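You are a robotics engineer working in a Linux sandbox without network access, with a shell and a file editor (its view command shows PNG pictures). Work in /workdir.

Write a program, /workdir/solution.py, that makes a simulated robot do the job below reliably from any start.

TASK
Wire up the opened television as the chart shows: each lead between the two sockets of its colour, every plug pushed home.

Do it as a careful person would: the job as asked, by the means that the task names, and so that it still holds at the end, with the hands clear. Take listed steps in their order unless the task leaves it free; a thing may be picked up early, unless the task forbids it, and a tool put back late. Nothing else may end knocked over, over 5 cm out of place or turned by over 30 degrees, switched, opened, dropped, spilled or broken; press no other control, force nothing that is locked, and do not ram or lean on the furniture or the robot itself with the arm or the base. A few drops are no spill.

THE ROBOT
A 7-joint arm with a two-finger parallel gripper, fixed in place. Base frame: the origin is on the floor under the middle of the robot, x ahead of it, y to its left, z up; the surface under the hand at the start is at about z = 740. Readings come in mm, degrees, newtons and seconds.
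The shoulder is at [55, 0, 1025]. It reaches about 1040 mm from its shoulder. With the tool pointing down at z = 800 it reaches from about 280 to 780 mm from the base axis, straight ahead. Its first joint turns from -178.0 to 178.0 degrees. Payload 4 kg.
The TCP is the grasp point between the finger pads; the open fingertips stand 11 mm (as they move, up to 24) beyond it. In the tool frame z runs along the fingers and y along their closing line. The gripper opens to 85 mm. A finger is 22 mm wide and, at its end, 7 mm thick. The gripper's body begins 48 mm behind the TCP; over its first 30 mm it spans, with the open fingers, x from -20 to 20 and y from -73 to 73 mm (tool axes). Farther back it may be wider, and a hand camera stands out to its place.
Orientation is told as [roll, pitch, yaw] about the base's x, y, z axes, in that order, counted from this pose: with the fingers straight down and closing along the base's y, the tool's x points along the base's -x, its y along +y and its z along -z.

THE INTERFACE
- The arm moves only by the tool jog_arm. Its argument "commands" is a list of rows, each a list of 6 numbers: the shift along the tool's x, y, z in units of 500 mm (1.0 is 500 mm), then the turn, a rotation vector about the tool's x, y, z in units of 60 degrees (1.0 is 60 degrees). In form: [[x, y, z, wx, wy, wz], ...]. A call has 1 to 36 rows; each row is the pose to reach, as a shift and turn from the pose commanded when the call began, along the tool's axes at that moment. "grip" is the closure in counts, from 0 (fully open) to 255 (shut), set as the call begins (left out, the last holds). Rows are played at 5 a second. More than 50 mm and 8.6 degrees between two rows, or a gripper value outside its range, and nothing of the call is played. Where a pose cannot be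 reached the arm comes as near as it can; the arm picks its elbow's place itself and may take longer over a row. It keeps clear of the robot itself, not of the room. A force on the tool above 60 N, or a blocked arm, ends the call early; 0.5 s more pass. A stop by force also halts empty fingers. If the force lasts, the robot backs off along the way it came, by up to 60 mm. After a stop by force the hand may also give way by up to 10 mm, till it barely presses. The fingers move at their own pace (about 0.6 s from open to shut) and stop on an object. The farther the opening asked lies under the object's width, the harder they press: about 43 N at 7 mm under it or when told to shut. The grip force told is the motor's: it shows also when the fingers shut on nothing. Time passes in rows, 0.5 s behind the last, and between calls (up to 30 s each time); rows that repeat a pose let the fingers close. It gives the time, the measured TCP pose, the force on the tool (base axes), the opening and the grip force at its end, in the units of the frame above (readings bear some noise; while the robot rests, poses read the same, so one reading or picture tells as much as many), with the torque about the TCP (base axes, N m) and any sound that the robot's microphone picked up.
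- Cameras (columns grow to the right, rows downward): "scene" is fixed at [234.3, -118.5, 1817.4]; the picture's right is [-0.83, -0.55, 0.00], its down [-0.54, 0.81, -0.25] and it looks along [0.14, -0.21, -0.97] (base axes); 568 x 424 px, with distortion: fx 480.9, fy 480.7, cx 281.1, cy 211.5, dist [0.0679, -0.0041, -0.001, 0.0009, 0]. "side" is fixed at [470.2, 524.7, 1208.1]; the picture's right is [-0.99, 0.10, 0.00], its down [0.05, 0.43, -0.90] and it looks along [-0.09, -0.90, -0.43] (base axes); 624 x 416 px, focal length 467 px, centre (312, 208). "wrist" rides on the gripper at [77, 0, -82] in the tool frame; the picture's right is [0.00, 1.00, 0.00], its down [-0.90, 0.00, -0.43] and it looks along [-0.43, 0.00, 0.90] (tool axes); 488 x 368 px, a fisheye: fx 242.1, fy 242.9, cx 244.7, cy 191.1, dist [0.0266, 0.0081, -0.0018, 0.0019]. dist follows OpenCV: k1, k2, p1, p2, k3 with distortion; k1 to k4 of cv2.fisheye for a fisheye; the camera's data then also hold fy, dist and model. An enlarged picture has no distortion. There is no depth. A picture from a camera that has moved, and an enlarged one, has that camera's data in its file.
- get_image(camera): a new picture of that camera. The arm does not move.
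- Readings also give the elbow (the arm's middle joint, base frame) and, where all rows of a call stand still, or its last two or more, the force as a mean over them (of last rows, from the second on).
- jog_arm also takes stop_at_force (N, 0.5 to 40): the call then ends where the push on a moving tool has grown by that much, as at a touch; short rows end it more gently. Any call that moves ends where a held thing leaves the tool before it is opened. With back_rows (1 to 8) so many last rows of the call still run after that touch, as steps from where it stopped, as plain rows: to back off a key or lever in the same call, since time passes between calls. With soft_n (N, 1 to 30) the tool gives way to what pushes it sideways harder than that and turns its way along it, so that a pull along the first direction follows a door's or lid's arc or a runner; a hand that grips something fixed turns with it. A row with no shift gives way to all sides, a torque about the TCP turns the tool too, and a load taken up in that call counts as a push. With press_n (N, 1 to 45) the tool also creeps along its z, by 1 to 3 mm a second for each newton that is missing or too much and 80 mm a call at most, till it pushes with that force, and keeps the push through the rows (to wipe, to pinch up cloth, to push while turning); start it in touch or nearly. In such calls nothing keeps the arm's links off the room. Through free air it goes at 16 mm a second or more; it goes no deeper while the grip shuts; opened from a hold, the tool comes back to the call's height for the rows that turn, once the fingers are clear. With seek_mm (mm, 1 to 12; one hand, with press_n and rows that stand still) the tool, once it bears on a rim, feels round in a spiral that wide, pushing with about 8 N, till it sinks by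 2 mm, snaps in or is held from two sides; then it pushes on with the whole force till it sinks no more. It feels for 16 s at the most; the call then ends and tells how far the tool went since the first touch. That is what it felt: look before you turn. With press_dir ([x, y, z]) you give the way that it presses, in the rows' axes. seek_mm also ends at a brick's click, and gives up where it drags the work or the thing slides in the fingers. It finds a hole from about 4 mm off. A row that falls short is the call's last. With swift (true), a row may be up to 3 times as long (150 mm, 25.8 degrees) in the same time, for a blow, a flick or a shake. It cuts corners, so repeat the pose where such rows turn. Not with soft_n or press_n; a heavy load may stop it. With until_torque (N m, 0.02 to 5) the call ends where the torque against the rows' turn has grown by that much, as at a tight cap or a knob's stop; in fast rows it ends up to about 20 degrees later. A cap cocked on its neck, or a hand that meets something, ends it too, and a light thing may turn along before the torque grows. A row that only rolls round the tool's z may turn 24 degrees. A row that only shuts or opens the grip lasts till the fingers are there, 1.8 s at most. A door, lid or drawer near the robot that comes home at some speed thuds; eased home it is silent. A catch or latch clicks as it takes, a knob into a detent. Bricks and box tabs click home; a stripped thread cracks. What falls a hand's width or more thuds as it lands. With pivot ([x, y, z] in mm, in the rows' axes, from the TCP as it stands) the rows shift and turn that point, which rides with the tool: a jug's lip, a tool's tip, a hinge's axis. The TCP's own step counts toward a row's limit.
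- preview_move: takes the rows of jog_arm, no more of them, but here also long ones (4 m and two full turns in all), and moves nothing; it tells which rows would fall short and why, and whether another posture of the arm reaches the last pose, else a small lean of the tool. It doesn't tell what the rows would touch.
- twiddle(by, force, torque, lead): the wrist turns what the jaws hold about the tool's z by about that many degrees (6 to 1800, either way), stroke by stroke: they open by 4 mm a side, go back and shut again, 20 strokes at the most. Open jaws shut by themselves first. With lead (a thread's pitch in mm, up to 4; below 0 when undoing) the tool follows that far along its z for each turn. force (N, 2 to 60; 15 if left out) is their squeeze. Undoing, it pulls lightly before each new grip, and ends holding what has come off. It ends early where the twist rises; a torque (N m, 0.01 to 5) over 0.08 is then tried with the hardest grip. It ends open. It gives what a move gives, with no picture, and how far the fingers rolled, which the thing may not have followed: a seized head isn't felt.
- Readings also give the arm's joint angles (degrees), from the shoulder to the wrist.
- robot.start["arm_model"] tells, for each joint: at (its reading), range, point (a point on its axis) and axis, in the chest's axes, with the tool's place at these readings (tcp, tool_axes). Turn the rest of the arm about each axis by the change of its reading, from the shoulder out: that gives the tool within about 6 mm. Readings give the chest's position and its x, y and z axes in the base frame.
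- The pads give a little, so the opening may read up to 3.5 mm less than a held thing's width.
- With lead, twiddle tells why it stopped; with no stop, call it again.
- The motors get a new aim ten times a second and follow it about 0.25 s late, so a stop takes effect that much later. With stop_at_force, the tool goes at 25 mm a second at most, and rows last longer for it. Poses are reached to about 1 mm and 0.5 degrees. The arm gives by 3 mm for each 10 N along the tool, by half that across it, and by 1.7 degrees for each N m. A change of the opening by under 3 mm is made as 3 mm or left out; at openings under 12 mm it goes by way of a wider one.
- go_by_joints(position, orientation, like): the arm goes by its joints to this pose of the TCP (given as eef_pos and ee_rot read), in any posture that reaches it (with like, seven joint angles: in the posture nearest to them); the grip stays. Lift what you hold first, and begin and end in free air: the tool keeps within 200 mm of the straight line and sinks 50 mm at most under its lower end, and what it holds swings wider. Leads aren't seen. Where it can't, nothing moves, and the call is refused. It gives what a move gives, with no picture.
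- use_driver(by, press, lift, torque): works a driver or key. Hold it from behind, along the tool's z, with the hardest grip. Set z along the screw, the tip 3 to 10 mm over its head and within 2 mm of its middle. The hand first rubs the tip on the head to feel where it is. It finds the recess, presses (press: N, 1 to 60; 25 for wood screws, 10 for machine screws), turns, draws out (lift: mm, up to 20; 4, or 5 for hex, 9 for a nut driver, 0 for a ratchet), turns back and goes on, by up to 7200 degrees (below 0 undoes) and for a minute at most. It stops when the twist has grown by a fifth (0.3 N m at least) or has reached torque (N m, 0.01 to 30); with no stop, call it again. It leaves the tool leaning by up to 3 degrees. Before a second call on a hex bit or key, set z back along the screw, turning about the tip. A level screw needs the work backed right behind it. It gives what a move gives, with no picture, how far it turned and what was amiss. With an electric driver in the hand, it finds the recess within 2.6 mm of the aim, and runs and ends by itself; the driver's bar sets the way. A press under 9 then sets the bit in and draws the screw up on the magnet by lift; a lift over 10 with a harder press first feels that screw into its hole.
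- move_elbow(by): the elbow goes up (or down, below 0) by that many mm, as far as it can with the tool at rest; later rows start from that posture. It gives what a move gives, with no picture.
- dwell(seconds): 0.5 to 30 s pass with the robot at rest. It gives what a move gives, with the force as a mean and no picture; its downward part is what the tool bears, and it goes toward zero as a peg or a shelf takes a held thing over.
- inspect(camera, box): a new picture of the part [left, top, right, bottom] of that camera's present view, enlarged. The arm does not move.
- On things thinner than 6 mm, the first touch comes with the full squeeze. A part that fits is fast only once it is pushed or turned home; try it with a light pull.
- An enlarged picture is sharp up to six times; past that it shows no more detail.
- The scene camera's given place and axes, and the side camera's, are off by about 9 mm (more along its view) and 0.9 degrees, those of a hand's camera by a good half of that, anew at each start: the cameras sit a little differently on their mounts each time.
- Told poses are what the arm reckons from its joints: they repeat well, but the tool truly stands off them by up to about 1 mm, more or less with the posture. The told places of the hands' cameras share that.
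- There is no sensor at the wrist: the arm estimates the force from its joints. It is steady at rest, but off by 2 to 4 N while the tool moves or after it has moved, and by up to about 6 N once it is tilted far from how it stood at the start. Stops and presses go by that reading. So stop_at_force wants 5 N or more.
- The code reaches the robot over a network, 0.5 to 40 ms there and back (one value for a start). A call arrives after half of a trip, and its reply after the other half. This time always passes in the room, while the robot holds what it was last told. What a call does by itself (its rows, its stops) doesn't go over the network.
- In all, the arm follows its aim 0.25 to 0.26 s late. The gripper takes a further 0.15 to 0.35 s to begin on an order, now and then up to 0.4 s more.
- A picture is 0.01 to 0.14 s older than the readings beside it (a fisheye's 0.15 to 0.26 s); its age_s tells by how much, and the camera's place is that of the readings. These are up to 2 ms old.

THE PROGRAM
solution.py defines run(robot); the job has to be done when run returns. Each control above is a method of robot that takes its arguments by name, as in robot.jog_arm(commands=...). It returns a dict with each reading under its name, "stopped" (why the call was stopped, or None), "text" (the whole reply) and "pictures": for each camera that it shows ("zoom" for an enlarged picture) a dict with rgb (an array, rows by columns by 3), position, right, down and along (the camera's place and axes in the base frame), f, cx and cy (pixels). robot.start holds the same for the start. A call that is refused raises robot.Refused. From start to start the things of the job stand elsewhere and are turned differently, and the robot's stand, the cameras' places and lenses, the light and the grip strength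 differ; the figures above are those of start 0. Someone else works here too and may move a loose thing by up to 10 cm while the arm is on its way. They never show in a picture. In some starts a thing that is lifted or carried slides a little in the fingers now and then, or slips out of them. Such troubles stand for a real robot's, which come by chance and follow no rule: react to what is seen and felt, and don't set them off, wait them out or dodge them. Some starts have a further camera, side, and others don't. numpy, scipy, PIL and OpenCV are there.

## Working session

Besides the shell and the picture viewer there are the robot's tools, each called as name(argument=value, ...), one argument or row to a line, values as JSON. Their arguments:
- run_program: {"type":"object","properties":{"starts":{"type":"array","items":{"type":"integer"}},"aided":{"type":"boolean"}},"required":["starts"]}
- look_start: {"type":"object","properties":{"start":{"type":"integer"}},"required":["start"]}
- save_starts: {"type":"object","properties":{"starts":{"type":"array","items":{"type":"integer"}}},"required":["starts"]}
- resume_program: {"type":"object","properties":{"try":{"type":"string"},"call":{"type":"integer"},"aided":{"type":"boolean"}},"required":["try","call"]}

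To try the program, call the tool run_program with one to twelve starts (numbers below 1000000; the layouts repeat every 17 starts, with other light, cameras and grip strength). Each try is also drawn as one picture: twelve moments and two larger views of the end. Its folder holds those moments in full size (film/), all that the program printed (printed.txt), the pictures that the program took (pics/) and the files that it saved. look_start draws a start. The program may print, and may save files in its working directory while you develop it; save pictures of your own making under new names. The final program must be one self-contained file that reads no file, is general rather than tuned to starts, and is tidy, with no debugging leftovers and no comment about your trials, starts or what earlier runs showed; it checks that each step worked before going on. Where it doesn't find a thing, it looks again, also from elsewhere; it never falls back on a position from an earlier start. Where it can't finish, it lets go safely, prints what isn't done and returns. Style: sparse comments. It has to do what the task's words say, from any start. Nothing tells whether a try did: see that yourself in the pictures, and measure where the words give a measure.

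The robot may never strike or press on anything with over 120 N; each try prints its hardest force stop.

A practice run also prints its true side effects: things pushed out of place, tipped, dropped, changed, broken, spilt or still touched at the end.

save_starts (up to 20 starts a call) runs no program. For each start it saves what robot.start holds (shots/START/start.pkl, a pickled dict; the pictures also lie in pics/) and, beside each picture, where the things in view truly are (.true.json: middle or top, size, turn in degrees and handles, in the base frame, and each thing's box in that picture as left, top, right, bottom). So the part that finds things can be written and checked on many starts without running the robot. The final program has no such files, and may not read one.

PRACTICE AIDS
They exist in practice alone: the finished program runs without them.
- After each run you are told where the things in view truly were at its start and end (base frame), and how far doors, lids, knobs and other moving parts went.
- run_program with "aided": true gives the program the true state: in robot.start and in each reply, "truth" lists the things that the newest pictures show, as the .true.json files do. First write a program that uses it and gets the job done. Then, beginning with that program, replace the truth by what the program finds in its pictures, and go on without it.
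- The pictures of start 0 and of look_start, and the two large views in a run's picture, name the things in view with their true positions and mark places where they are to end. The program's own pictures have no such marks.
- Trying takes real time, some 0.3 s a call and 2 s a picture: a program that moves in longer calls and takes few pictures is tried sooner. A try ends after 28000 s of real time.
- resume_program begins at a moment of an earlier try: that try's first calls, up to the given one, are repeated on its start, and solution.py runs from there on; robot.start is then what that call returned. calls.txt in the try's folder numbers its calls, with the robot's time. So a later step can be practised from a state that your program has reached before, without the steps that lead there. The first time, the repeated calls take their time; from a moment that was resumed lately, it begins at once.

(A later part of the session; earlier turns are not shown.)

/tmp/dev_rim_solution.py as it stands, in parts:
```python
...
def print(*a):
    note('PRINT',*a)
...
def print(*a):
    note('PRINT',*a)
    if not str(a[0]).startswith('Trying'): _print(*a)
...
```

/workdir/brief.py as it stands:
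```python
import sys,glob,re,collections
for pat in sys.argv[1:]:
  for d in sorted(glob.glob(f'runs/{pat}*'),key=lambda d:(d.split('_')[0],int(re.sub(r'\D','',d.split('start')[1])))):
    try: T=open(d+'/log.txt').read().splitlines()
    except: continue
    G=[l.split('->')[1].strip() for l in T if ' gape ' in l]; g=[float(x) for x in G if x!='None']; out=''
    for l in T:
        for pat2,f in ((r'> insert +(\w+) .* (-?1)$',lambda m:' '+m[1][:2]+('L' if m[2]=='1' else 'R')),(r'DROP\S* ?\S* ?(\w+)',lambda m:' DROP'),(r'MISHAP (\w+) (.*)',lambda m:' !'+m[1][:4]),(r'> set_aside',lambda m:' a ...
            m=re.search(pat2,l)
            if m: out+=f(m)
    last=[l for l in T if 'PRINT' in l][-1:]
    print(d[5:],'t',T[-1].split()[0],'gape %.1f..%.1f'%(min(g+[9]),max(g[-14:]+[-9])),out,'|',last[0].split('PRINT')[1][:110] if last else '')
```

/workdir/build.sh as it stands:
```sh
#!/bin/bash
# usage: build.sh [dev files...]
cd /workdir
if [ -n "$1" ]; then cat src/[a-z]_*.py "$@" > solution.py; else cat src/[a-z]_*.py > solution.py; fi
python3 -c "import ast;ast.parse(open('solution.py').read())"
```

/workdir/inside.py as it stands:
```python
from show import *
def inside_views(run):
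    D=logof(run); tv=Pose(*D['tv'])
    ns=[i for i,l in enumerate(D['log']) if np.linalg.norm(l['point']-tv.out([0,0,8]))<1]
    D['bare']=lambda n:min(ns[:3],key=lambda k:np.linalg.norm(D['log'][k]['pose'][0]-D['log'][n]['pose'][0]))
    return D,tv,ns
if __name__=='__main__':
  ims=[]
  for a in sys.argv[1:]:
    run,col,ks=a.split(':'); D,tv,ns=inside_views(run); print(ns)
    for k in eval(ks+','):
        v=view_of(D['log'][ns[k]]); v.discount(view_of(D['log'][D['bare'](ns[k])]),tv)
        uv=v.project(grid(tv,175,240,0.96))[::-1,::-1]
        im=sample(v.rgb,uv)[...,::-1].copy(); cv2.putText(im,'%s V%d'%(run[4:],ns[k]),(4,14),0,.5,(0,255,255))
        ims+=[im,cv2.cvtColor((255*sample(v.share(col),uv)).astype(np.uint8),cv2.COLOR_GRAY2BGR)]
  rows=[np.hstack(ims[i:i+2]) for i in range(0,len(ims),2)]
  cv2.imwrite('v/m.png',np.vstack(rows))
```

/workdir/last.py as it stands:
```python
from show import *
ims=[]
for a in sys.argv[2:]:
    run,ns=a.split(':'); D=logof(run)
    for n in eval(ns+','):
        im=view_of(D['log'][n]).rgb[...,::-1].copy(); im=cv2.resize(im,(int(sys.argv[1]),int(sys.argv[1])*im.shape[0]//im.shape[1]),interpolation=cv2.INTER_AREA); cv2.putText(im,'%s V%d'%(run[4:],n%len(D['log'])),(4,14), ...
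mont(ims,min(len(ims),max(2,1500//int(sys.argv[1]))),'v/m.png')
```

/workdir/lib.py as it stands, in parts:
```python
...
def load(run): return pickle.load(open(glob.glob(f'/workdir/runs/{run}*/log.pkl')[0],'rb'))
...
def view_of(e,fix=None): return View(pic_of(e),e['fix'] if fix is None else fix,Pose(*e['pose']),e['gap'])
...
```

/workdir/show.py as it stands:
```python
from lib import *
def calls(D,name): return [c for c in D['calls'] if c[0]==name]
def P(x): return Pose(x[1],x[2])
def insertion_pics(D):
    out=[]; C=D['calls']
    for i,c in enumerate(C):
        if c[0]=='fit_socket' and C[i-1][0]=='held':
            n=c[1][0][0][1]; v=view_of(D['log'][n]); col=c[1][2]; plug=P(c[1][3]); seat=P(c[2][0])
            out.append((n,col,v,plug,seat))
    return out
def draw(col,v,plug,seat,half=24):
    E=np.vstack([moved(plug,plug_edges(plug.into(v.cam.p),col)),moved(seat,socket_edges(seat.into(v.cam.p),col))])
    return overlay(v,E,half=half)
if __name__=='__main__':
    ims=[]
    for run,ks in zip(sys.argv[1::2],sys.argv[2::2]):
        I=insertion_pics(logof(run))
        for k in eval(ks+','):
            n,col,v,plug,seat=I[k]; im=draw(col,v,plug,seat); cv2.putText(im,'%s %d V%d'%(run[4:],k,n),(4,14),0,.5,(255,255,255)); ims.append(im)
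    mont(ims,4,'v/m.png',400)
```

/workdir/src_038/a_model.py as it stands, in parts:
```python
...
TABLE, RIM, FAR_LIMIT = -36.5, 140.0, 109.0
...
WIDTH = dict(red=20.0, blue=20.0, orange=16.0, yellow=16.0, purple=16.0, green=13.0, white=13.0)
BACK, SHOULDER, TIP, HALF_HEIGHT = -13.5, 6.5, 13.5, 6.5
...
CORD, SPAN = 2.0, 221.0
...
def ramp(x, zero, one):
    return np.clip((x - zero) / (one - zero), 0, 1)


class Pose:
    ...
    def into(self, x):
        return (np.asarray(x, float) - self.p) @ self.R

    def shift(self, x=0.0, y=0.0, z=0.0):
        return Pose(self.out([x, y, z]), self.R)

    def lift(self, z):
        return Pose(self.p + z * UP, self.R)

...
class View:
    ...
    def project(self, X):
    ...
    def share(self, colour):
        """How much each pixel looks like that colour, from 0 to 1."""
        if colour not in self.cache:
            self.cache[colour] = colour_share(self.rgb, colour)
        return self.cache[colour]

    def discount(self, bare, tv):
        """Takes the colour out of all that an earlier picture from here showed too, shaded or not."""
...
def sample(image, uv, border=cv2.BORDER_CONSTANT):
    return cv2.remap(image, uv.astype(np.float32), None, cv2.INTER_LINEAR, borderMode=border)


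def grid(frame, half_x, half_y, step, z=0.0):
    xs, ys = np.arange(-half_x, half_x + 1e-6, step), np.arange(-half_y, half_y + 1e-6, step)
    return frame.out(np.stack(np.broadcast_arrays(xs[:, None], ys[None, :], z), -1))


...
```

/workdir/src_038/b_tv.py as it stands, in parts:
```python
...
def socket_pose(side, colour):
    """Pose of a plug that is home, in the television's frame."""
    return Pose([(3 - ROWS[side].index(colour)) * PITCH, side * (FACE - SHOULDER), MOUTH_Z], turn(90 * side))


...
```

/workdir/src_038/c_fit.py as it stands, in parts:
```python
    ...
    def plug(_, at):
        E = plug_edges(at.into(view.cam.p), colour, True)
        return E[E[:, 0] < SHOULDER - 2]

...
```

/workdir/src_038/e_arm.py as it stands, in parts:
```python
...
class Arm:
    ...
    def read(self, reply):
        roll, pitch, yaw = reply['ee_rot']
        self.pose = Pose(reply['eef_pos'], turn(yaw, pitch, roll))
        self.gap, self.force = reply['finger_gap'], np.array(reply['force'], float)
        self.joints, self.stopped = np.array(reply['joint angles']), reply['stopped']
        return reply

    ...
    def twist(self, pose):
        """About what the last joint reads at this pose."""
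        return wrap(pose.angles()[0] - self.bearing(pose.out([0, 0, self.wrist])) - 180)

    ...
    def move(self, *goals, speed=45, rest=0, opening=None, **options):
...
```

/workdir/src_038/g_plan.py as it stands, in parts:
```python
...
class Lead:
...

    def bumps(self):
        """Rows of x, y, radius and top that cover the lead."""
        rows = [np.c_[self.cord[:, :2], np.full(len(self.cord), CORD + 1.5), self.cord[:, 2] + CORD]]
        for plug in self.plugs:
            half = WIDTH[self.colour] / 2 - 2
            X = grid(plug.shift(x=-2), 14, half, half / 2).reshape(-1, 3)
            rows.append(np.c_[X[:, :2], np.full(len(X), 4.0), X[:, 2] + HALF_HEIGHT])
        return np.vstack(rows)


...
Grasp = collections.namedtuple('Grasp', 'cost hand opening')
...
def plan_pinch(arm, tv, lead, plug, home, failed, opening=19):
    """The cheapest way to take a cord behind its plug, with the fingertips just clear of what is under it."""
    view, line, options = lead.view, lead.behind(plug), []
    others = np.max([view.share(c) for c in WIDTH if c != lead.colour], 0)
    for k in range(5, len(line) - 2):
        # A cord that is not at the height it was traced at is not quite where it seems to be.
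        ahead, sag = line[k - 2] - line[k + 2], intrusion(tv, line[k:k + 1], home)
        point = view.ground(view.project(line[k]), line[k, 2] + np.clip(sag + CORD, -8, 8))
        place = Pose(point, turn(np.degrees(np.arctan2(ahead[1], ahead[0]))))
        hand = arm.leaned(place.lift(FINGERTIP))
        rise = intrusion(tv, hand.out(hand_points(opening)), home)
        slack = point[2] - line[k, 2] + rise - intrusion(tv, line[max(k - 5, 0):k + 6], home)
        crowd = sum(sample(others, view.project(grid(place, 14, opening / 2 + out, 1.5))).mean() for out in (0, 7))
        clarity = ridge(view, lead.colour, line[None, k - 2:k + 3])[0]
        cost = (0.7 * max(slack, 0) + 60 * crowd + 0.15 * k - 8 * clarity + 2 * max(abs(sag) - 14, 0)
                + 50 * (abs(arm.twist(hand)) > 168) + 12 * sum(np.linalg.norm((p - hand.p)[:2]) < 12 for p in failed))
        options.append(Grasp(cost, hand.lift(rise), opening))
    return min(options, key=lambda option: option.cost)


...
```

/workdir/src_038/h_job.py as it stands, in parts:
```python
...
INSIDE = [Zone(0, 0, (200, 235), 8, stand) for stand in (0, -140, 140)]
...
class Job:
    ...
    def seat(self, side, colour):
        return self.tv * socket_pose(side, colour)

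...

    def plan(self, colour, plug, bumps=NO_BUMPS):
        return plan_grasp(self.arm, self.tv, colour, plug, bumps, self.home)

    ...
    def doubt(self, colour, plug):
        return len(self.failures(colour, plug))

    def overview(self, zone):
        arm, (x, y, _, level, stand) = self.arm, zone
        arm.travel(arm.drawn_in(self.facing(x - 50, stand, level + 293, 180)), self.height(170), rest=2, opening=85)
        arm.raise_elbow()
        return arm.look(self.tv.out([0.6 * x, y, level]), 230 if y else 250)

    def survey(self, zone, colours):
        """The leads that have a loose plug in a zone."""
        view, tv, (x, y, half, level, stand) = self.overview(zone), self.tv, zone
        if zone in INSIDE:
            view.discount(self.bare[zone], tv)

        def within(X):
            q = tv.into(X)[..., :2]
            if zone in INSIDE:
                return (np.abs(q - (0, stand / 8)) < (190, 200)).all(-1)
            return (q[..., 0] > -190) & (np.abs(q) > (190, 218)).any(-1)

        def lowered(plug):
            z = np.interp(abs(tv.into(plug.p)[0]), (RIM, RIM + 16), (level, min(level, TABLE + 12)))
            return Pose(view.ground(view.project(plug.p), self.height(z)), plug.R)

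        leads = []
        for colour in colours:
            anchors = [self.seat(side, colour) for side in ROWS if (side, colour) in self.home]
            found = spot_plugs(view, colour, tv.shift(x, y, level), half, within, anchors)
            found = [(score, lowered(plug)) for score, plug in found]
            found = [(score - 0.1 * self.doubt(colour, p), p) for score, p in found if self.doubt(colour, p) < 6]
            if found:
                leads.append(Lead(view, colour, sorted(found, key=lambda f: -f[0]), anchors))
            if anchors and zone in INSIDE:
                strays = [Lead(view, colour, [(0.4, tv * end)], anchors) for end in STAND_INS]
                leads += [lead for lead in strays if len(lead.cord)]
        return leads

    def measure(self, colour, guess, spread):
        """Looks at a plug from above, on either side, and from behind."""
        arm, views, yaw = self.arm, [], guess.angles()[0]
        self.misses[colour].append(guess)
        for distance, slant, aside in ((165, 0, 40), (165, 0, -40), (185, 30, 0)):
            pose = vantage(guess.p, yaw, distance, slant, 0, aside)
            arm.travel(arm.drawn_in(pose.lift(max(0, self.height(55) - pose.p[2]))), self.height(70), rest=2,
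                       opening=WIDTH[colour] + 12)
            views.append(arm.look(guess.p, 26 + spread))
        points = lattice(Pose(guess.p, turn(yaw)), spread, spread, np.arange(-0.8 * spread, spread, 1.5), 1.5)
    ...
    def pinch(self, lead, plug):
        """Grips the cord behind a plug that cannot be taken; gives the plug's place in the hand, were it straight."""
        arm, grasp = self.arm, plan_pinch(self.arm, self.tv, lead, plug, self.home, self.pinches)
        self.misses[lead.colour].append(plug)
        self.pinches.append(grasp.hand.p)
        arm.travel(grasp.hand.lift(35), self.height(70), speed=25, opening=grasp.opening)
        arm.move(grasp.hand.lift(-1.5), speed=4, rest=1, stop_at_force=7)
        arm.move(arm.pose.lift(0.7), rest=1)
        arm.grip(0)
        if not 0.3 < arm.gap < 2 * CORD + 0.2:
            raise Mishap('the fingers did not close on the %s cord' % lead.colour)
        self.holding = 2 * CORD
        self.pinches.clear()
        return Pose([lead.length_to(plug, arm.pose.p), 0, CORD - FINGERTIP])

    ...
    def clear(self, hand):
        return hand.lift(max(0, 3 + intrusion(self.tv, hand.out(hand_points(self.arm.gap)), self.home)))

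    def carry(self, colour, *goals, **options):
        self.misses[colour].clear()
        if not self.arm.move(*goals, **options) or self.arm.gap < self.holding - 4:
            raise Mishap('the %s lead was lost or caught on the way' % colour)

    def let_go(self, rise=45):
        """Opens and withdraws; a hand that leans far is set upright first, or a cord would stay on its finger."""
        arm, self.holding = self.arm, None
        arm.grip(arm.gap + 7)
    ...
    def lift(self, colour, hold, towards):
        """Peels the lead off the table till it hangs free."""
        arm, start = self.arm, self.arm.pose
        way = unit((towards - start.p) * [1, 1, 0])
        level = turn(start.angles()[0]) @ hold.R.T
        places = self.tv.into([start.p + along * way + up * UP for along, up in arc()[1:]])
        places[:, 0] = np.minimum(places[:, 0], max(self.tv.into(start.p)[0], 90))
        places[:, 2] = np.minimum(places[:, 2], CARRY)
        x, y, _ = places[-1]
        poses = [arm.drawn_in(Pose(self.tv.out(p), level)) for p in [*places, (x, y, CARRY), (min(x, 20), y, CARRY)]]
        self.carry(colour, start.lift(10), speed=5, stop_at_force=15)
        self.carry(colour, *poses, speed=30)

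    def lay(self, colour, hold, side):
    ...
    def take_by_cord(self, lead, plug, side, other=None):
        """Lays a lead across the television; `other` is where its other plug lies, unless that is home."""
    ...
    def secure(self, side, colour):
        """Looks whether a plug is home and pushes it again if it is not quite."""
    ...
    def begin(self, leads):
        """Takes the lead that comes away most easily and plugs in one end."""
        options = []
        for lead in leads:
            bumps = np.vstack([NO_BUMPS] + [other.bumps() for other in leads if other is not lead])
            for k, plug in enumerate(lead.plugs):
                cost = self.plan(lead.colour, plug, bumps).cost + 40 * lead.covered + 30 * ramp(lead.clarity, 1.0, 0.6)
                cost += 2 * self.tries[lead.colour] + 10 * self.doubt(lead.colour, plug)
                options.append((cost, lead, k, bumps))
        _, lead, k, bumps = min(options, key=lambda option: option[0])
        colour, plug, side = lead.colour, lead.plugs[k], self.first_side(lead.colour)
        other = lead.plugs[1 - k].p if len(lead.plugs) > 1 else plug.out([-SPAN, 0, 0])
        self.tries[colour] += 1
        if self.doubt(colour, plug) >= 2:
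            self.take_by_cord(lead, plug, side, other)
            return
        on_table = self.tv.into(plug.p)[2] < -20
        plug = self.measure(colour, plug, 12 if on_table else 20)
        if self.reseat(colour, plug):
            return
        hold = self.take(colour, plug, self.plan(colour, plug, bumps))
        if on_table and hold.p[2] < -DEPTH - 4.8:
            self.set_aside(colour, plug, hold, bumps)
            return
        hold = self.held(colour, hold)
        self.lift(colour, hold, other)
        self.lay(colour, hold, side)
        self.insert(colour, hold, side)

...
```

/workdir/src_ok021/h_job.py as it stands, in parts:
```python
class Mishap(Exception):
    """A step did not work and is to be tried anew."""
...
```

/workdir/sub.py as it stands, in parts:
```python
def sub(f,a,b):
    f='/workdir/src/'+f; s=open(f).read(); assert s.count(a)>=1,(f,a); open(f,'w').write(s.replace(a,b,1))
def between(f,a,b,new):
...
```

View /workdir/start0/pics/000_side.png

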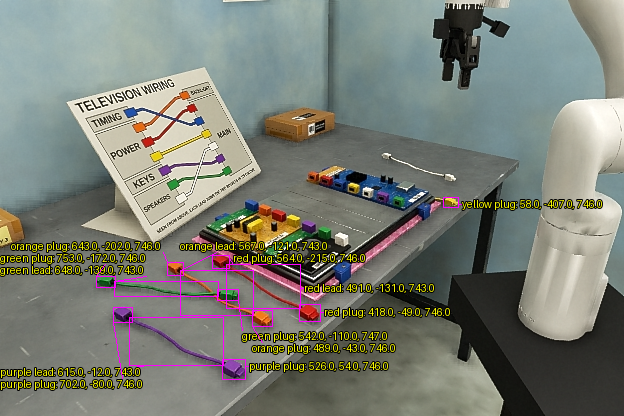

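```bash
cd /workdir; cat > ed39.py <<'E'
from sub import *
sub('g_plan.py','''    def bumps(self):
''','''    def crowd(self, place, opening):
        """How much of other colours lies where the fingers would come down and close."""
        cells = [self.view.project(grid(place, 14, opening / 2 + out, 1.5)) for out in (0, 7)]
        return sum(np.max([sample(self.view.share(c), uv) for c in WIDTH if c != self.colour], 0).mean() for uv in cells)

    def bumps(self):
''')
sub('g_plan.py','''    others = np.max([view.share(c) for c in WIDTH if c != lead.colour], 0)
''','')
sub('g_plan.py','''        crowd = sum(sample(others, view.project(grid(place, 14, opening / 2 + out, 1.5))).mean() for out in (0, 7))
''','')
sub('g_plan.py','''60 * crowd + 0.15 * k''','''60 * lead.crowd(place, opening) + 0.15 * k''')
sub('h_job.py','''                leads += [lead for lead in strays if len(lead.cord)]
        return leads
''','''                leads += [lead for lead in strays if len(lead.cord)]
        if zone in INSIDE and not leads:
            self.glance(view)
        return leads

    def glance(self, view):
        """Looks closer at the plugs that were home and do not show in an overview."""
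        for side, colour in sorted(self.home):
            top = grid(self.seat(side, colour).shift(-4), 6, 3, 1, HALF_HEIGHT)
            if sample(view.share(colour), view.project(top)).mean() < 0.25:
                self.secure(side, colour)
''')
sub('h_job.py','''        self.holding = 2 * CORD
        self.pinches.clear()
''','''        self.holding = 2 * CORD
''')
sub('h_job.py','''        self.misses[colour].clear()
        if not self.arm.move(*goals, **options) or self.arm.gap < self.holding - 4:
            raise Mishap('the %s lead was lost or caught on the way' % colour)
''','''        if not self.arm.move(*goals, **options) or self.arm.gap < self.holding - 4:
            del self.misses[colour][-1:]
            raise Mishap('the %s lead was lost or caught on the way' % colour)
        self.misses[colour].clear()
        self.pinches.clear()
''')
sub('h_job.py','''        self.carry(colour, *poses, speed=30)
''','''        # Within the set it may catch on a lead that is plugged in.
        gently = dict(stop_at_force=min(9 + self.tries[colour], 30)) if self.over_set(start.p, towards) else {}
        self.carry(colour, *poses, speed=30, **gently)
''')
sub('h_job.py','''    def plan(self, colour''','''    def over_set(self, *points):
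        return (np.abs(self.tv.into(points)[:, :2]) < (RIM, 200)).all(-1).any()

    def plan(self, colour''')
between('h_job.py','''                cost = self.plan(lead.colour, plug, bumps).cost + 40''','''                options.append((cost, lead''','''                doubt = self.doubt(lead.colour, plug)
                cost = self.plan(lead.colour, plug, bumps).cost if doubt < 2 else 12
                if self.over_set(plug.p):
                    cost += 80 * lead.crowd(plug.shift(-7), WIDTH[lead.colour] + 8)
                cost += 55 * lead.covered + 30 * ramp(lead.clarity, 1.0, 0.6) + 2 * self.tries[lead.colour] + 10 * doubt
''')
E
python3 ed39.py; awk 'length>120{print FILENAME": "FNR}' src/*.py; cat > t29.py <<'E'
from inside import *
import re
for run in sys.argv[1:]:
    D,tv,ns=inside_views(run); home=set(); k=2; lo=(9,)
    for l in open(f'runs/{run}/log.txt').read().splitlines():
        m=re.search(r'gape +(-?1) (\w+) -> (\S+)',l)
        if m: (home.add if m[3]!='None' and float(m[3])<1.2 else home.discard)((int(m[1]),m[2]))
        if re.search(r'> survey +\[0, 0,',l):
            k+=1; v=view_of(D['log'][ns[k]]); v.discount(view_of(D['log'][D['bare'](ns[k])]),tv)
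            for s,c in home:
                top=grid((tv*socket_pose(s,c)).shift(-4),6,3,1,HALF_HEIGHT); f=sample(v.share(c),v.project(top)).mean()
                lo=min(lo,(round(float(f),2),s,c,ns[k]))
    print(run,lo)
E
python3 t29.py $(ls runs | grep -E '^03[78]')
```

```text
src/g_plan.py: 43
src/g_plan.py: 117
037_start20400 (0.8, 1, 'white', 110)
037_start20414 (0.75, 1, 'white', 114)
037_start20415 (0.83, 1, 'white', 109)
037_start20416 (1.0, -1, 'blue', 98)
037_start20418 (1.0, -1, 'blue', 109)
037_start20436 (0.44, 1, 'white', 109)
037_start20454 (1.0, -1, 'blue', 93)
037_start20472 (1.0, -1, 'blue', 109)
037_start20490 (0.92, 1, 'white', 118)
037_start20508 (0.77, 1, 'white', 109)
037_start20526 (0.86, 1, 'white', 109)
037_start20544 (1.0, -1, 'blue', 93)
038_start30609 (1.0, -1, 'blue', 105)
038_start30627 (0.33, 1, 'white', 109)
038_start30645 (0.0, -1, 'orange', 171)
038_start30663 (1.0, -1, 'blue', 93)
038_start30681 (1.0, -1, 'blue', 93)
038_start30699 (0.94, 1, 'white', 94)
038_start30717 (0.97, 1, 'white', 109)
038_start30735 (0.84, 1, 'orange', 73)
038_start30753 (0.91, 1, 'white', 93)
038_start30788 (0.31, 1, 'white', 113)
038_start30806 (0.8, 1, 'white', 114)
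038_start30824 (1.0, -1, 'blue', 93)
```

```bash
cd /workdir; python3 - <<'E'
from sub import *
between('g_plan.py','''        cells = [self.view.project(grid(place, 14''','''
    def bumps''','''        others = [self.view.share(c) for c in WIDTH if c != self.colour]
        cells = [self.view.project(grid(place, 14, opening / 2 + out, 1.5)) for out in (0, 7)]
        return sum(np.max([sample(share, uv) for share in others], 0).mean() for uv in cells)
''')
between('g_plan.py','''        cost = (0.7 * max(slack, 0)''','''        options.append(Grasp(cost, hand.lift(rise)''','''        cost = (0.7 * max(slack, 0) + 60 * lead.crowd(place, opening) + 0.15 * k - 8 * clarity
                + 2 * max(abs(sag) - 14, 0) + 50 * (abs(arm.twist(hand)) > 168)
                + 12 * sum(np.linalg.norm((p - hand.p)[:2]) < 12 for p in failed))
''')
E
awk 'length>120{print FILENAME": "FNR}' src/*.py; ./build.sh dev_log.py dev3.py
```

```text
(no output)
```

run_program(
  starts=[30645,11231,51011,51028],
)

```text
start 30645: the program ran to its end; ended at 841 s after 531 calls; force stops 0; side effects: none; picture: runs/039_start30645/film.png
truly, at the start (base frame, mm): red lead middle [600.0, -376.0, 745.0]; red plug middle [543.0, -281.0, 747.0], turned 31.0 degrees; red plug middle [657.0, -470.0, 746.0], turned -148.0 degrees; green lead middle [522.0, -313.0, 745.0]; green plug middle [452.0, -229.0, 746.0], turned 42.0 degrees; green plug middle [586.0, -403.0, 755.0], turned -147.0 degrees; orange lead middle [579.0, -333.0, 744.0]; orange plug middle [481.0, -283.0, 747.0], turned 63.0 degrees; orange plug middle [677.0, -385.0, 746.0], turned -118.0 degrees; purple lead middle [691.0, -161.0, 743.0]; purple plug middle [589.0, -116.0, 746.0], turned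 66.0 degrees; purple plug middle [791.0, -206.0, 746.0], turned -114.0 degrees; yellow lead middle [153.0, -691.0, 743.0]; yellow plug middle [68.0, -619.0, 746.0], turned 50.0 degrees; yellow plug middle [236.0, -762.0, 746.0], turned -130.0 degrees; blue lead middle [141.0, -814.0, 744.0]
truly, at the end (base frame, mm): red lead middle [376.0, -527.0, 778.0]; red plug middle [345.0, -611.0, 785.0], turned 136.0 degrees; red plug middle [443.0, -459.0, 785.0], turned -46.0 degrees; green lead middle [289.0, -432.0, 777.0]; green plug middle [362.0, -379.0, 784.0], turned -44.0 degrees; green plug middle [210.0, -477.0, 785.0], turned 135.0 degrees; orange lead middle [431.0, -572.0, 780.0]; orange plug middle [372.0, -638.0, 784.0], turned -45.0 degrees; orange plug middle [470.0, -486.0, 785.0], turned 136.0 degrees; purple lead middle [323.0, -467.0, 777.0]; purple plug middle [389.0, -406.0, 784.0], turned -44.0 degrees; purple plug middle [237.0, -504.0, 784.0], turned 135.0 degrees; yellow lead middle [344.0, -494.0, 778.0]; yellow plug middle [416.0, -433.0, 785.0], turned -44.0 degrees; yellow plug middle [291.0, -558.0, 784.0], turned 135.0 degrees; blue lead middle [409.0, -550.0, 780.0]

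start 11231: the program ran to its end; ended at 1880 s after 1036 calls; force stops 0; side effects: none; picture: runs/039_start11231/film.png
truly, at the start (base frame, mm): red lead middle [600.0, -375.0, 745.0]; red plug middle [543.0, -281.0, 747.0], turned 31.0 degrees; red plug middle [657.0, -470.0, 746.0], turned -148.0 degrees; green lead middle [522.0, -313.0, 745.0]; green plug middle [452.0, -228.0, 746.0], turned 42.0 degrees; green plug middle [586.0, -402.0, 755.0], turned -147.0 degrees; orange lead middle [579.0, -333.0, 744.0]; orange plug middle [481.0, -282.0, 747.0], turned 63.0 degrees; orange plug middle [677.0, -385.0, 746.0], turned -118.0 degrees; purple lead middle [691.0, -161.0, 743.0]; purple plug middle [590.0, -116.0, 746.0], turned 66.0 degrees; purple plug middle [791.0, -206.0, 746.0], turned -114.0 degrees; yellow lead middle [153.0, -691.0, 743.0]; yellow plug middle [68.0, -619.0, 746.0], turned 50.0 degrees; yellow plug middle [237.0, -762.0, 746.0], turned -130.0 degrees; blue lead middle [142.0, -814.0, 744.0]
truly, at the end (base frame, mm): red lead middle [375.0, -527.0, 783.0]; red plug middle [443.0, -459.0, 785.0], turned -46.0 degrees; red plug middle [346.0, -611.0, 784.0], turned 132.0 degrees; green lead middle [289.0, -431.0, 777.0]; green plug middle [362.0, -379.0, 784.0], turned -44.0 degrees; green plug middle [211.0, -477.0, 784.0], turned 135.0 degrees; orange lead middle [419.0, -559.0, 815.0]; orange plug middle [491.0, -529.0, 800.0], turned -108.0 degrees; orange plug middle [372.0, -638.0, 785.0], turned 135.0 degrees; purple lead middle [324.0, -468.0, 777.0]; purple plug middle [389.0, -406.0, 785.0], turned -43.0 degrees; purple plug middle [238.0, -504.0, 784.0], turned 135.0 degrees; yellow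 lead middle [370.0, -507.0, 777.0]; yellow plug middle [416.0, -432.0, 785.0], turned -44.0 degrees; yellow plug middle [291.0, -557.0, 784.0], turned 135.0 degrees; blue lead middle [405.0, -544.0, 779.0]

start 51011: the program ran to its end; ended at 825 s after 530 calls; force stops 0; side effects: none; picture: runs/039_start51011/film.png
truly, at the start (base frame, mm): red lead middle [600.0, -376.0, 745.0]; red plug middle [543.0, -281.0, 747.0], turned 31.0 degrees; red plug middle [657.0, -470.0, 746.0], turned -148.0 degrees; green lead middle [522.0, -313.0, 745.0]; green plug middle [452.0, -229.0, 746.0], turned 42.0 degrees; green plug middle [586.0, -403.0, 755.0], turned -147.0 degrees; orange lead middle [579.0, -333.0, 744.0]; orange plug middle [481.0, -283.0, 747.0], turned 63.0 degrees; orange plug middle [677.0, -385.0, 746.0], turned -118.0 degrees; purple lead middle [691.0, -161.0, 743.0]; purple plug middle [589.0, -116.0, 746.0], turned 66.0 degrees; purple plug middle [791.0, -206.0, 746.0], turned -114.0 degrees; yellow lead middle [153.0, -691.0, 743.0]; yellow plug middle [68.0, -619.0, 746.0], turned 50.0 degrees; yellow plug middle [236.0, -762.0, 746.0], turned -130.0 degrees; blue lead middle [141.0, -814.0, 744.0]
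truly, at the end (base frame, mm): red lead middle [376.0, -527.0, 777.0]; red plug middle [345.0, -611.0, 784.0], turned 135.0 degrees; red plug middle [443.0, -459.0, 785.0], turned -46.0 degrees; green lead middle [290.0, -433.0, 777.0]; green plug middle [362.0, -379.0, 784.0], turned -44.0 degrees; green plug middle [210.0, -477.0, 784.0], turned 135.0 degrees; orange lead middle [427.0, -569.0, 783.0]; orange plug middle [372.0, -638.0, 784.0], turned -46.0 degrees; orange plug middle [470.0, -486.0, 785.0], turned 135.0 degrees; purple lead middle [324.0, -468.0, 777.0]; purple plug middle [389.0, -406.0, 784.0], turned -44.0 degrees; purple plug middle [237.0, -504.0, 784.0], turned 135.0 degrees; yellow lead middle [345.0, -494.0, 778.0]; yellow plug middle [416.0, -433.0, 784.0], turned -44.0 degrees; yellow plug middle [291.0, -558.0, 785.0], turned 135.0 degrees; blue lead middle [412.0, -557.0, 784.0]

start 51028: the program ran to its end; ended at 851 s after 546 calls; force stops 0; side effects: none; picture: runs/039_start51028/film.png
truly, at the start (base frame, mm): red lead middle [600.0, -375.0, 745.0]; red plug middle [543.0, -281.0, 747.0], turned 31.0 degrees; red plug middle [657.0, -470.0, 746.0], turned -148.0 degrees; green lead middle [522.0, -313.0, 745.0]; green plug middle [452.0, -228.0, 746.0], turned 42.0 degrees; green plug middle [586.0, -402.0, 755.0], turned -147.0 degrees; orange lead middle [579.0, -333.0, 744.0]; orange plug middle [481.0, -282.0, 747.0], turned 63.0 degrees; orange plug middle [677.0, -385.0, 746.0], turned -118.0 degrees; purple lead middle [691.0, -161.0, 743.0]; purple plug middle [590.0, -116.0, 746.0], turned 66.0 degrees; purple plug middle [791.0, -206.0, 746.0], turned -114.0 degrees; yellow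 lead middle [153.0, -691.0, 743.0]; yellow plug middle [68.0, -619.0, 746.0], turned 50.0 degrees; yellow plug middle [237.0, -762.0, 746.0], turned -130.0 degrees; blue lead middle [142.0, -814.0, 744.0]
truly, at the end (base frame, mm): red lead middle [376.0, -527.0, 778.0]; red plug middle [345.0, -611.0, 785.0], turned 135.0 degrees; red plug middle [443.0, -459.0, 785.0], turned -45.0 degrees; green lead middle [290.0, -433.0, 777.0]; green plug middle [363.0, -379.0, 784.0], turned -44.0 degrees; green plug middle [211.0, -477.0, 785.0], turned 135.0 degrees; orange lead middle [406.0, -551.0, 785.0]; orange plug middle [372.0, -638.0, 784.0], turned -44.0 degrees; orange plug middle [470.0, -486.0, 785.0], turned 134.0 degrees; purple lead middle [324.0, -468.0, 777.0]; purple plug middle [389.0, -406.0, 785.0], turned -44.0 degrees; purple plug middle [238.0, -504.0, 785.0], turned 135.0 degrees; yellow lead middle [344.0, -493.0, 777.0]; yellow plug middle [416.0, -432.0, 785.0], turned -44.0 degrees; yellow plug middle [291.0, -557.0, 784.0], turned 135.0 degrees; blue lead middle [411.0, -554.0, 780.0]
```

```bash
cd /workdir; ./build.sh; python3 brief.py 039; grep -nE '> (begin|lift|take |pinch|take_by|set_aside|review|lay_over)|MISHAP|STOPPED|  pinch ->|  measure ->' runs/039_start11231/log.txt | cut -c1-230 | sed -n 12,90p
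```

```text
039_start11231 t 1879 gape -0.9..0.5  puL puR reR reL !take P81 !take !take P32 !take !take P34 !take !take P40 !take !take P44 !take !take P75 !take !take P44 !take !take P82 orR !secu orR !secu !meas !secu reR !meas !take !pinc P66 !meas !take !pinc P65 !meas !take P65 !meas !fini !meas !fini grL grR yeL yeR blL blR whL whR !meas reL !meas P122 !meas !take P75 |  Not done, no plug is home in these sockets: left orange
039_start30645 t 840 gape -0.4..0.3  puL puR reR reL !take P80 !take !take P40 orR !meas P56 orL grL grR yeL yeR blL blR whL whR |  All 14 plugs are home.
039_start51011 t 823 gape -0.6..0.5  puL puR reR reL !take P79 !take !take P32 orR !meas P89 !meas orL grL grR yeL yeR blL blR whL whR |  All 14 plugs are home.
039_start51028 t 850 gape -0.6..0.3  puL puR reR reL !take P79 !take !take P33 orR !meas P100 !meas !take P50 orL grL grR yeL yeR blL blR whL whR |  All 14 plugs are home.
73:  184 #119 > take  red P(498.81 -451.93 791.29|46.1 9.8 1.4) G(1.5 P(496.26 -455.25 811.29|46.1 9.8 1.4) o32)
93:  214 #140 > begin  [L(orange cov0.0 cl1.97 [[677.0, -385.0], [483.0, -282.0]]), L(green cov1.0 cl1.96 [[585.0, -403.0], [454.0, -229.0]])]
95:  221 #146    measure -> P(481.75 -281.70 745.01|152.0 2.0 -2.9) 
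96:  221 #146 > take  orange P(481.75 -281.70 745.01|152.0 2.0 -2.9) G(30.8 P(492.33 -279.95 773.24|152.0 2.0 13.1) o21)
97:  221 #146 MISHAP take there is no room for the fingers beside the orange plug gap 27.6
104:  232 #152 > begin  [L(green cov1.0 cl2.01 [[584.0, -402.0], [453.0, -227.0]]), L(orange cov0.0 cl1.77 [[676.0, -384.0], [483.0, -281.0]])]
105:  232 #152 > take_by_cord  L(orange cov0.0 cl1.77 [[676.0, -384.0], [483.0, -281.0]]) P(483.29 -280.60 746.72|148.0 0.0 0.0) -1 [ 676.24 -383.61  746.72]
106:  232 #152 > pinch  L(orange cov0.0 cl1.77 [[676.0, -384.0], [483.0, -281.0]]) P(483.29 -280.60 746.72|148.0 0.0 0.0)
108:  241 #156    pinch -> P(81.93 0.00 -22.00|0.0 0.0 0.0) F[ 1.5 -2.7  0.1] gap 3.1 P(554.40 -314.10 764.10|154.0 -0.3 0.0) j3 1
109:  241 #156 > lift  orange P(81.93 0.00 -22.00|0.0 0.0 0.0) [ 676.24 -383.61  746.72]
114:  264 #166 > begin  [L(orange cov0.0 cl1.84 [[382.0, -616.0], [546.0, -473.0]])]
116:  272 #172    measure -> P(382.01 -619.22 780.38|-133.9 5.5 -89.0) 
117:  272 #172 > take  orange P(382.01 -619.22 780.38|-133.9 5.5 -89.0) G(26.4 P(388.48 -614.33 799.13|-133.2 -1.5 -4.1) o28)
118:  272 #172 MISHAP take the orange plug lies on its side gap 27.3
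123:  280 #176 > begin  [L(orange cov0.0 cl1.64 [[547.0, -474.0], [382.0, -616.0]])]
125:  288 #182    measure -> P(544.27 -474.39 785.27|38.6 14.4 89.6) 
126:  288 #182 > take  orange P(544.27 -474.39 785.27|38.6 14.4 89.6) G(27.7 P(540.88 -478.04 806.09|31.2 7.6 3.9) o28)
127:  288 #182 MISHAP take the orange plug lies on its side gap 28.1
132:  296 #186 > begin  [L(orange cov0.0 cl1.64 [[382.0, -616.0], [547.0, -473.0]])]
133:  296 #186 > take_by_cord  L(orange cov0.0 cl1.64 [[382.0, -616.0], [547.0, -473.0]]) P(382.27 -616.25 784.22|-138.0 0.0 0.0) -1 [ 546.63 -473.4   784.22]
134:  296 #186 > pinch  L(orange cov0.0 cl1.64 [[382.0, -616.0], [547.0, -473.0]]) P(382.27 -616.25 784.22|-138.0 0.0 0.0)
136:  305 #190    pinch -> P(32.52 0.00 -22.00|0.0 0.0 0.0) F[-0.3 -1.7 -0.7] gap 2.1 P(405.20 -599.60 794.10|-143.0 -0.2 0.2) j3 -9
137:  305 #190 > lift  orange P(32.52 0.00 -22.00|0.0 0.0 0.0) [ 546.63 -473.4   784.22]
142:  343 #201 > begin  [L(orange cov0.0 cl1.75 [[550.0, -476.0], [389.0, -621.0]])]
144:  351 #207    measure -> P(388.67 -621.27 781.21|-120.8 19.5 -73.1) 
145:  351 #207 > take  orange P(388.67 -621.27 781.21|-120.8 19.5 -73.1) G(21.5 P(394.56 -614.68 799.63|-115.8 -3.1 -7.4) o28)
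146:  351 #207 MISHAP take the orange plug lies on its side gap 27.6
151:  359 #211 > begin  [L(orange cov0.0 cl1.53 [[550.0, -476.0], [389.0, -621.0]])]
153:  367 #217    measure -> P(547.95 -476.93 785.06|31.3 12.1 74.5) 
154:  367 #217 > take  orange P(547.95 -476.93 785.06|31.3 12.1 74.5) G(23.0 P(542.46 -481.58 805.42|26.9 1.4 4.7) o28)
155:  367 #217 MISHAP take the orange plug lies on its side gap 27.3
160:  375 #221 > begin  [L(orange cov0.0 cl1.57 [[550.0, -476.0], [387.0, -619.0]])]
161:  375 #221 > take_by_cord  L(orange cov0.0 cl1.57 [[550.0, -476.0], [387.0, -619.0]]) P(386.57 -619.44 784.22|-131.0 0.0 0.0) -1 [ 549.81 -476.47  784.22]
162:  375 #221 > pinch  L(orange cov0.0 cl1.57 [[550.0, -476.0], [387.0, -619.0]]) P(386.57 -619.44 784.22|-131.0 0.0 0.0)
164:  385 #225    pinch -> P(34.54 0.00 -22.00|0.0 0.0 0.0) F[ 0.8 -1.7 -0.2] gap 2.1 P(407.20 -597.90 794.40|-128.7 0.0 -0.1) j3 -12
165:  385 #225 > lift  orange P(34.54 0.00 -22.00|0.0 0.0 0.0) [ 549.81 -476.47  784.22]
170:  422 #236 > begin  [L(orange cov0.3 cl1.61 [[546.0, -475.0], [391.0, -614.0]])]
172:  429 #242    measure -> P(388.11 -618.99 781.56|-120.9 29.7 -81.0) 
173:  429 #242 > take  orange P(388.11 -618.99 781.56|-120.9 29.7 -81.0) G(26.0 P(389.89 -613.56 801.17|-110.3 5.3 0.6) o24)
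174:  429 #242 MISHAP take the orange plug lies on its side gap 28.1
179:  438 #246 > begin  [L(orange cov0.3 cl1.40 [[546.0, -476.0], [391.0, -614.0]])]
181:  447 #252    measure -> P(543.84 -476.24 786.59|32.8 14.1 89.0) 
182:  447 #252 > take  orange P(543.84 -476.24 786.59|32.8 14.1 89.0) G(26.1 P(539.10 -480.44 806.01|26.8 4.1 4.8) o28)
183:  447 #252 MISHAP take the orange plug lies on its side gap 27.6
188:  455 #256 > begin  [L(orange cov0.0 cl1.40 [[546.0, -475.0], [390.0, -615.0]])]
189:  455 #256 > take_by_cord  L(orange cov0.0 cl1.40 [[546.0, -475.0], [390.0, -615.0]]) P(389.57 -615.44 784.22|-131.0 0.0 0.0) -1 [ 545.56 -475.46  784.22]
190:  455 #256 > pinch  L(orange cov0.0 cl1.40 [[546.0, -475.0], [390.0, -615.0]]) P(389.57 -615.44 784.22|-131.0 0.0 0.0)
192:  464 #260    pinch -> P(40.22 0.00 -22.00|0.0 0.0 0.0) F[-0.7 -1.6 -0.7] gap 1.6 P(409.40 -595.80 795.40|-137.3 -0.2 0.3) j3 -11
193:  464 #260 > lift  orange P(40.22 0.00 -22.00|0.0 0.0 0.0) [ 545.56 -475.46  784.22]
198:  502 #271 > begin  [L(orange cov0.1 cl1.60 [[545.0, -474.0], [391.0, -610.0]])]
200:  510 #277    measure -> P(389.02 -614.37 782.09|-116.4 36.6 -76.2) 
201:  510 #277 > take  orange P(389.02 -614.37 782.09|-116.4 36.6 -76.2) G(23.9 P(391.21 -608.47 801.52|-106.7 3.6 -1.2) o24)
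202:  510 #277 MISHAP take the orange plug lies on its side gap 28.3
207:  518 #281 > begin  [L(orange cov0.1 cl1.41 [[545.0, -474.0], [391.0, -610.0]])]
209:  526 #287    measure -> P(542.41 -474.39 785.51|34.5 13.8 -87.9) 
210:  526 #287 > take  orange P(542.41 -474.39 785.51|34.5 13.8 -87.9) G(28.1 P(538.61 -473.02 807.41|34.5 13.8 -9.0) o28)
211:  526 #287 MISHAP take the orange plug lies on its side gap 28.1
216:  535 #291 > begin  [L(orange cov0.1 cl1.40 [[545.0, -474.0], [391.0, -611.0]])]
217:  535 #291 > take_by_cord  L(orange cov0.1 cl1.40 [[545.0, -474.0], [391.0, -611.0]]) P(390.63 -611.14 784.22|-131.0 0.0 0.0) -1 [ 544.5  -474.4   784.22]
218:  535 #291 > pinch  L(orange cov0.1 cl1.40 [[545.0, -474.0], [391.0, -611.0]]) P(390.63 -611.14 784.22|-131.0 0.0 0.0)
220:  545 #295    pinch -> P(44.11 0.00 -22.00|0.0 0.0 0.0) F[ 0.8 -1.6  0.6] gap 1.6 P(410.10 -590.80 794.40|-132.3 0.1 0.2) j3 -13
221:  545 #295 > lift  orange P(44.11 0.00 -22.00|0.0 0.0 0.0) [ 544.5  -474.4   784.22]
226:  582 #306 > begin  [L(orange cov0.0 cl1.69 [[536.0, -461.0], [389.0, -604.0]])]
228:  591 #312    measure -> P(388.25 -608.23 782.33|-104.7 30.6 -64.3) 
229:  591 #312 > take  orange P(388.25 -608.23 782.33|-104.7 30.6 -64.3) G(19.4 P(391.67 -601.00 801.12|-97.8 -0.4 -7.3) o24)
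230:  591 #312 MISHAP take the orange plug lies on its side gap 27.3
235:  600 #316 > begin  [L(orange cov0.2 cl1.47 [[538.0, -463.0], [389.0, -605.0]])]
237:  608 #322    measure -> P(535.83 -462.37 786.46|36.2 11.8 82.3) 
238:  608 #322 > take  orange P(535.83 -462.37 786.46|36.2 11.8 82.3) G(23.7 P(532.03 -467.51 805.87|31.2 4.8 7.4) o28)
239:  608 #322 MISHAP take the orange plug lies on its side gap 27.6
244:  617 #326 > begin  [L(orange cov0.3 cl1.47 [[537.0, -461.0], [390.0, -604.0]])]
245:  617 #326 > take_by_cord  L(orange cov0.3 cl1.47 [[537.0, -461.0], [390.0, -604.0]]) P(389.58 -603.71 784.22|-113.0 0.0 0.0) -1 [ 537.15 -460.67  784.22]
246:  617 #326 > pinch  L(orange cov0.3 cl1.47 [[537.0, -461.0], [390.0, -604.0]]) P(389.58 -603.71 784.22|-113.0 0.0 0.0)
248:  627 #330    pinch -> P(75.22 0.00 -22.00|0.0 0.0 0.0) F[ 0.7 -1.4 -0.2] gap 3.1 P(423.60 -554.60 794.10|-140.0 0.1 0.1) j3 -14
249:  627 #330 > lift  orange P(75.22 0.00 -22.00|0.0 0.0 0.0) [ 537.15 -460.67  784.22]
254:  668 #341 > begin  [L(orange cov0.8 cl1.61 [[549.0, -479.0], [384.0, -599.0]])]
256:  676 #347    measure -> P(382.28 -602.64 783.27|-123.5 38.9 -75.6) 
257:  676 #347 > take  orange P(382.28 -602.64 783.27|-123.5 38.9 -75.6) G(24.1 P(383.96 -598.25 803.15|-112.1 8.2 0.3) o28)
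258:  676 #347 MISHAP take the orange plug lies on its side gap 27.6
```

```bash
cd /workdir; ls -d src_* *.py | tr '\n' ' '; echo; python3 - <<'E'
import glob,re,pickle
for d in sorted(glob.glob('runs/0[23]*')):
    try: T=open(d+'/log.txt').read().splitlines()
    except: continue
    out='';seen=False
    for l in T:
        m=re.search(r'  measure -> P\(.*\|(\S+) (\S+) (\S+)\)',l)
        if m:
            r=float(m[3])
            if abs(r)>40: out+=' S%.0f'%r; seen=True
            elif out and not out.endswith('.'): out+=' flat.'
        m=re.search(r'  pinch -> P\((\d+)',l)
        if m: out+=' P'+m[1]+kind
        m=re.search(r'> take_by_cord(.*)',l)
        if m: kind='L' if m[1].rstrip().endswith(']') else 'h'
        if l is T[0]: kind='?'
    if seen: print(d[5:],out[:260])
S=pickle.load(open('shots/11/start.pkl','rb')); print(S['arm_model']['range'])
E
cat dev_turn.py; grep -n 'V[0-9]' runs/039_start11231/log.txt | head -0; python3 - <<'E'
from inside import *
D,tv,ns=inside_views('039_start11231'); print(ns)
E
```

```text
att.py base.py brief.py calib0.py dev1.py dev2.py dev3.py dev_drop.py dev_log.py dev_pull.py dev_pullall.py dev_rim.py dev_turn.py dev_x.py ed39.py heldpics.py inside.py last.py lib.py measpics.py mont.py presses.py show.py solution.py solution_final_026.py src_034 src_037 src_038 src_ok021 src_ok025 sub.py summ.py t1.py t10.py t11.py t12.py t13.py t14.py t15.py t16.py t17.py t18.py t19.py t2.py t20.py t21.py t22.py t23.py t24.py t25.py t26.py t27.py t28.py t29.py t3.py t4.py t5.py t6.py t7.py t8.py t9.py 
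022_start1  S56 S96 flat. S89 S90 S90 S89 S90 S89 S88 S89 S89 S89 flat. S88 S89 S88 S89 S87
024_start2  P51? flat. P64? S95 flat. P51? S90 P31? S90 S90 S92 S90 S88 S89 P31? S90 S91 S91 S89 S90 S87 S89 flat.
025_start6  P51? flat. P39? flat. P30? S84 S-88 P51? S81 P51? flat. P49? flat. P31? S90 P30? flat. P67? flat. P31? flat. P61? flat.
027_start11231  P67? S-89 S88 P31? flat. P50? flat.
032_start22  P53? flat. P46? flat. P68? flat. P67? flat. P31? S-89 S90 P31? flat.
033_start31  P49? flat. P41? flat. P63? flat. P118? flat. P120? P54? flat. P69? S-89 S87 P45? S80 S-86 P28? S90 P85?
034_start27  P112h P107h P104h P65h flat. P45h flat. P85h P70h S-86 P105h P92h flat. P81h flat.
035_start27  P92h flat. P48h flat. P85h P77h flat. P68h S-82 flat. P70h flat. P76h flat. P69h flat. P65h flat. P51h flat. P55h flat.
038_start30645  P82L S85 P154L S-72 flat. P113h flat.
039_start11231  P81L S-89 S90 P32L S-73 S74 P34L S-81 S89 P40L S-76 S-88 P44L S-64 S82 P75L S-76 S-89 P44L S-90 S-69 P82L flat. S50 S90 P66h S80 P65h S66 P65h S48 flat. P122h flat. P75h
039_start30645  P80L S-88 S-88 P40L flat. P56h flat.
039_start51011  P79L S-89 S89 P32L flat. P89h flat.
039_start51028  P79L S-86 S89 P33L flat. P100h flat. P50h flat.
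[[-175.0, 175.0], [-126.0, 126.0], [-175.0, 175.0], [2.0, 145.0], [-175.0, 175.0], [-117.0, 117.0], [-175.0, 175.0]]
_measure=Job.measure; DONE=set()
def measure_turning(self,colour,guess,spread):
    plug=_measure(self,colour,guess,spread)
    n=len(self.open_sides(colour)); want=1+(list(WIDTH).index(colour)+SEED+int(self.tv.p[1]>-200))%2
    if colour not in DONE and n==want:
        DONE.add(colour); fake=plug*Pose([0,0,0],turn(0,0,85)); self.misses[colour][-2:]=[fake,fake]; note('DROP turn',colour,n)
        e=Mishap('turn'); e.seen=1; raise e
    if abs(plug.angles()[2])>15: note('DROP roll',colour,n,'%.0f'%plug.angles()[2])
    return plug
Job.measure=measure_turning
SEED=0
[9, 10, 11, 12, 28, 44, 49, 51, 55, 59, 60, 64, 68, 69, 73, 77, 78, 82, 86, 87, 91, 95, 96, 100, 104, 105, 109, 113, 114, 122, 130, 136, 150, 155, 157, 162, 167, 169, 174, 179, 184, 193, 198, 214, 231, 247, 267, 279, 284, 289]
```

```bash
cd /workdir; python3 last.py 500 039_start11231:51,55,60,69,78,114; grep -n "side\b" src_ok021/h_job.py | grep -iE "on_side|lying|its side" ; grep -nE "def |on_side|edge" src_ok021/h_job.py | head -50
```

```text
12:    def __init__(self, robot):
16:    def height(self, z):
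19:    def facing(self, x, y, z, yaw):
22:    def seat(self, side, colour):
25:    def overhang(self, side, colour):
29:    def plan(self, colour, plug, bumps=np.zeros((0, 4))):
32:    def first_side(self, colour):
37:    def ends_home(self, colour):
40:    def doubt(self, colour, plug):
43:    def survey(self, zone, colours):
50:        def free(colour, X):
71:    def measure(self, colour, guess, spread):
88:    def take(self, colour, plug, grasp):
113:    def held(self, colour, hold, view=None, seated=False):
121:    def carry(self, colour, *goals, **options):
125:    def let_go(self, rise=45):
130:    def put_down(self):
140:    def set_aside(self, colour, plug, hold, bumps):
149:    def lift(self, colour, hold, towards):
161:    def lay(self, colour, hold, side):
170:    def press(self, way, newtons, rows, tip=None):
181:    def push_in(self, seat, hold, forces):
192:    def insert(self, colour, hold, side):
220:    def gape(self, side, colour):
225:    def secure(self, side, colour):
243:    def begin(self, leads):
262:    def locate(self, side, colour):
274:    def finish(self, colour):
287:    def review(self):
291:    def step(self, zones):
309:    def work(self):
```

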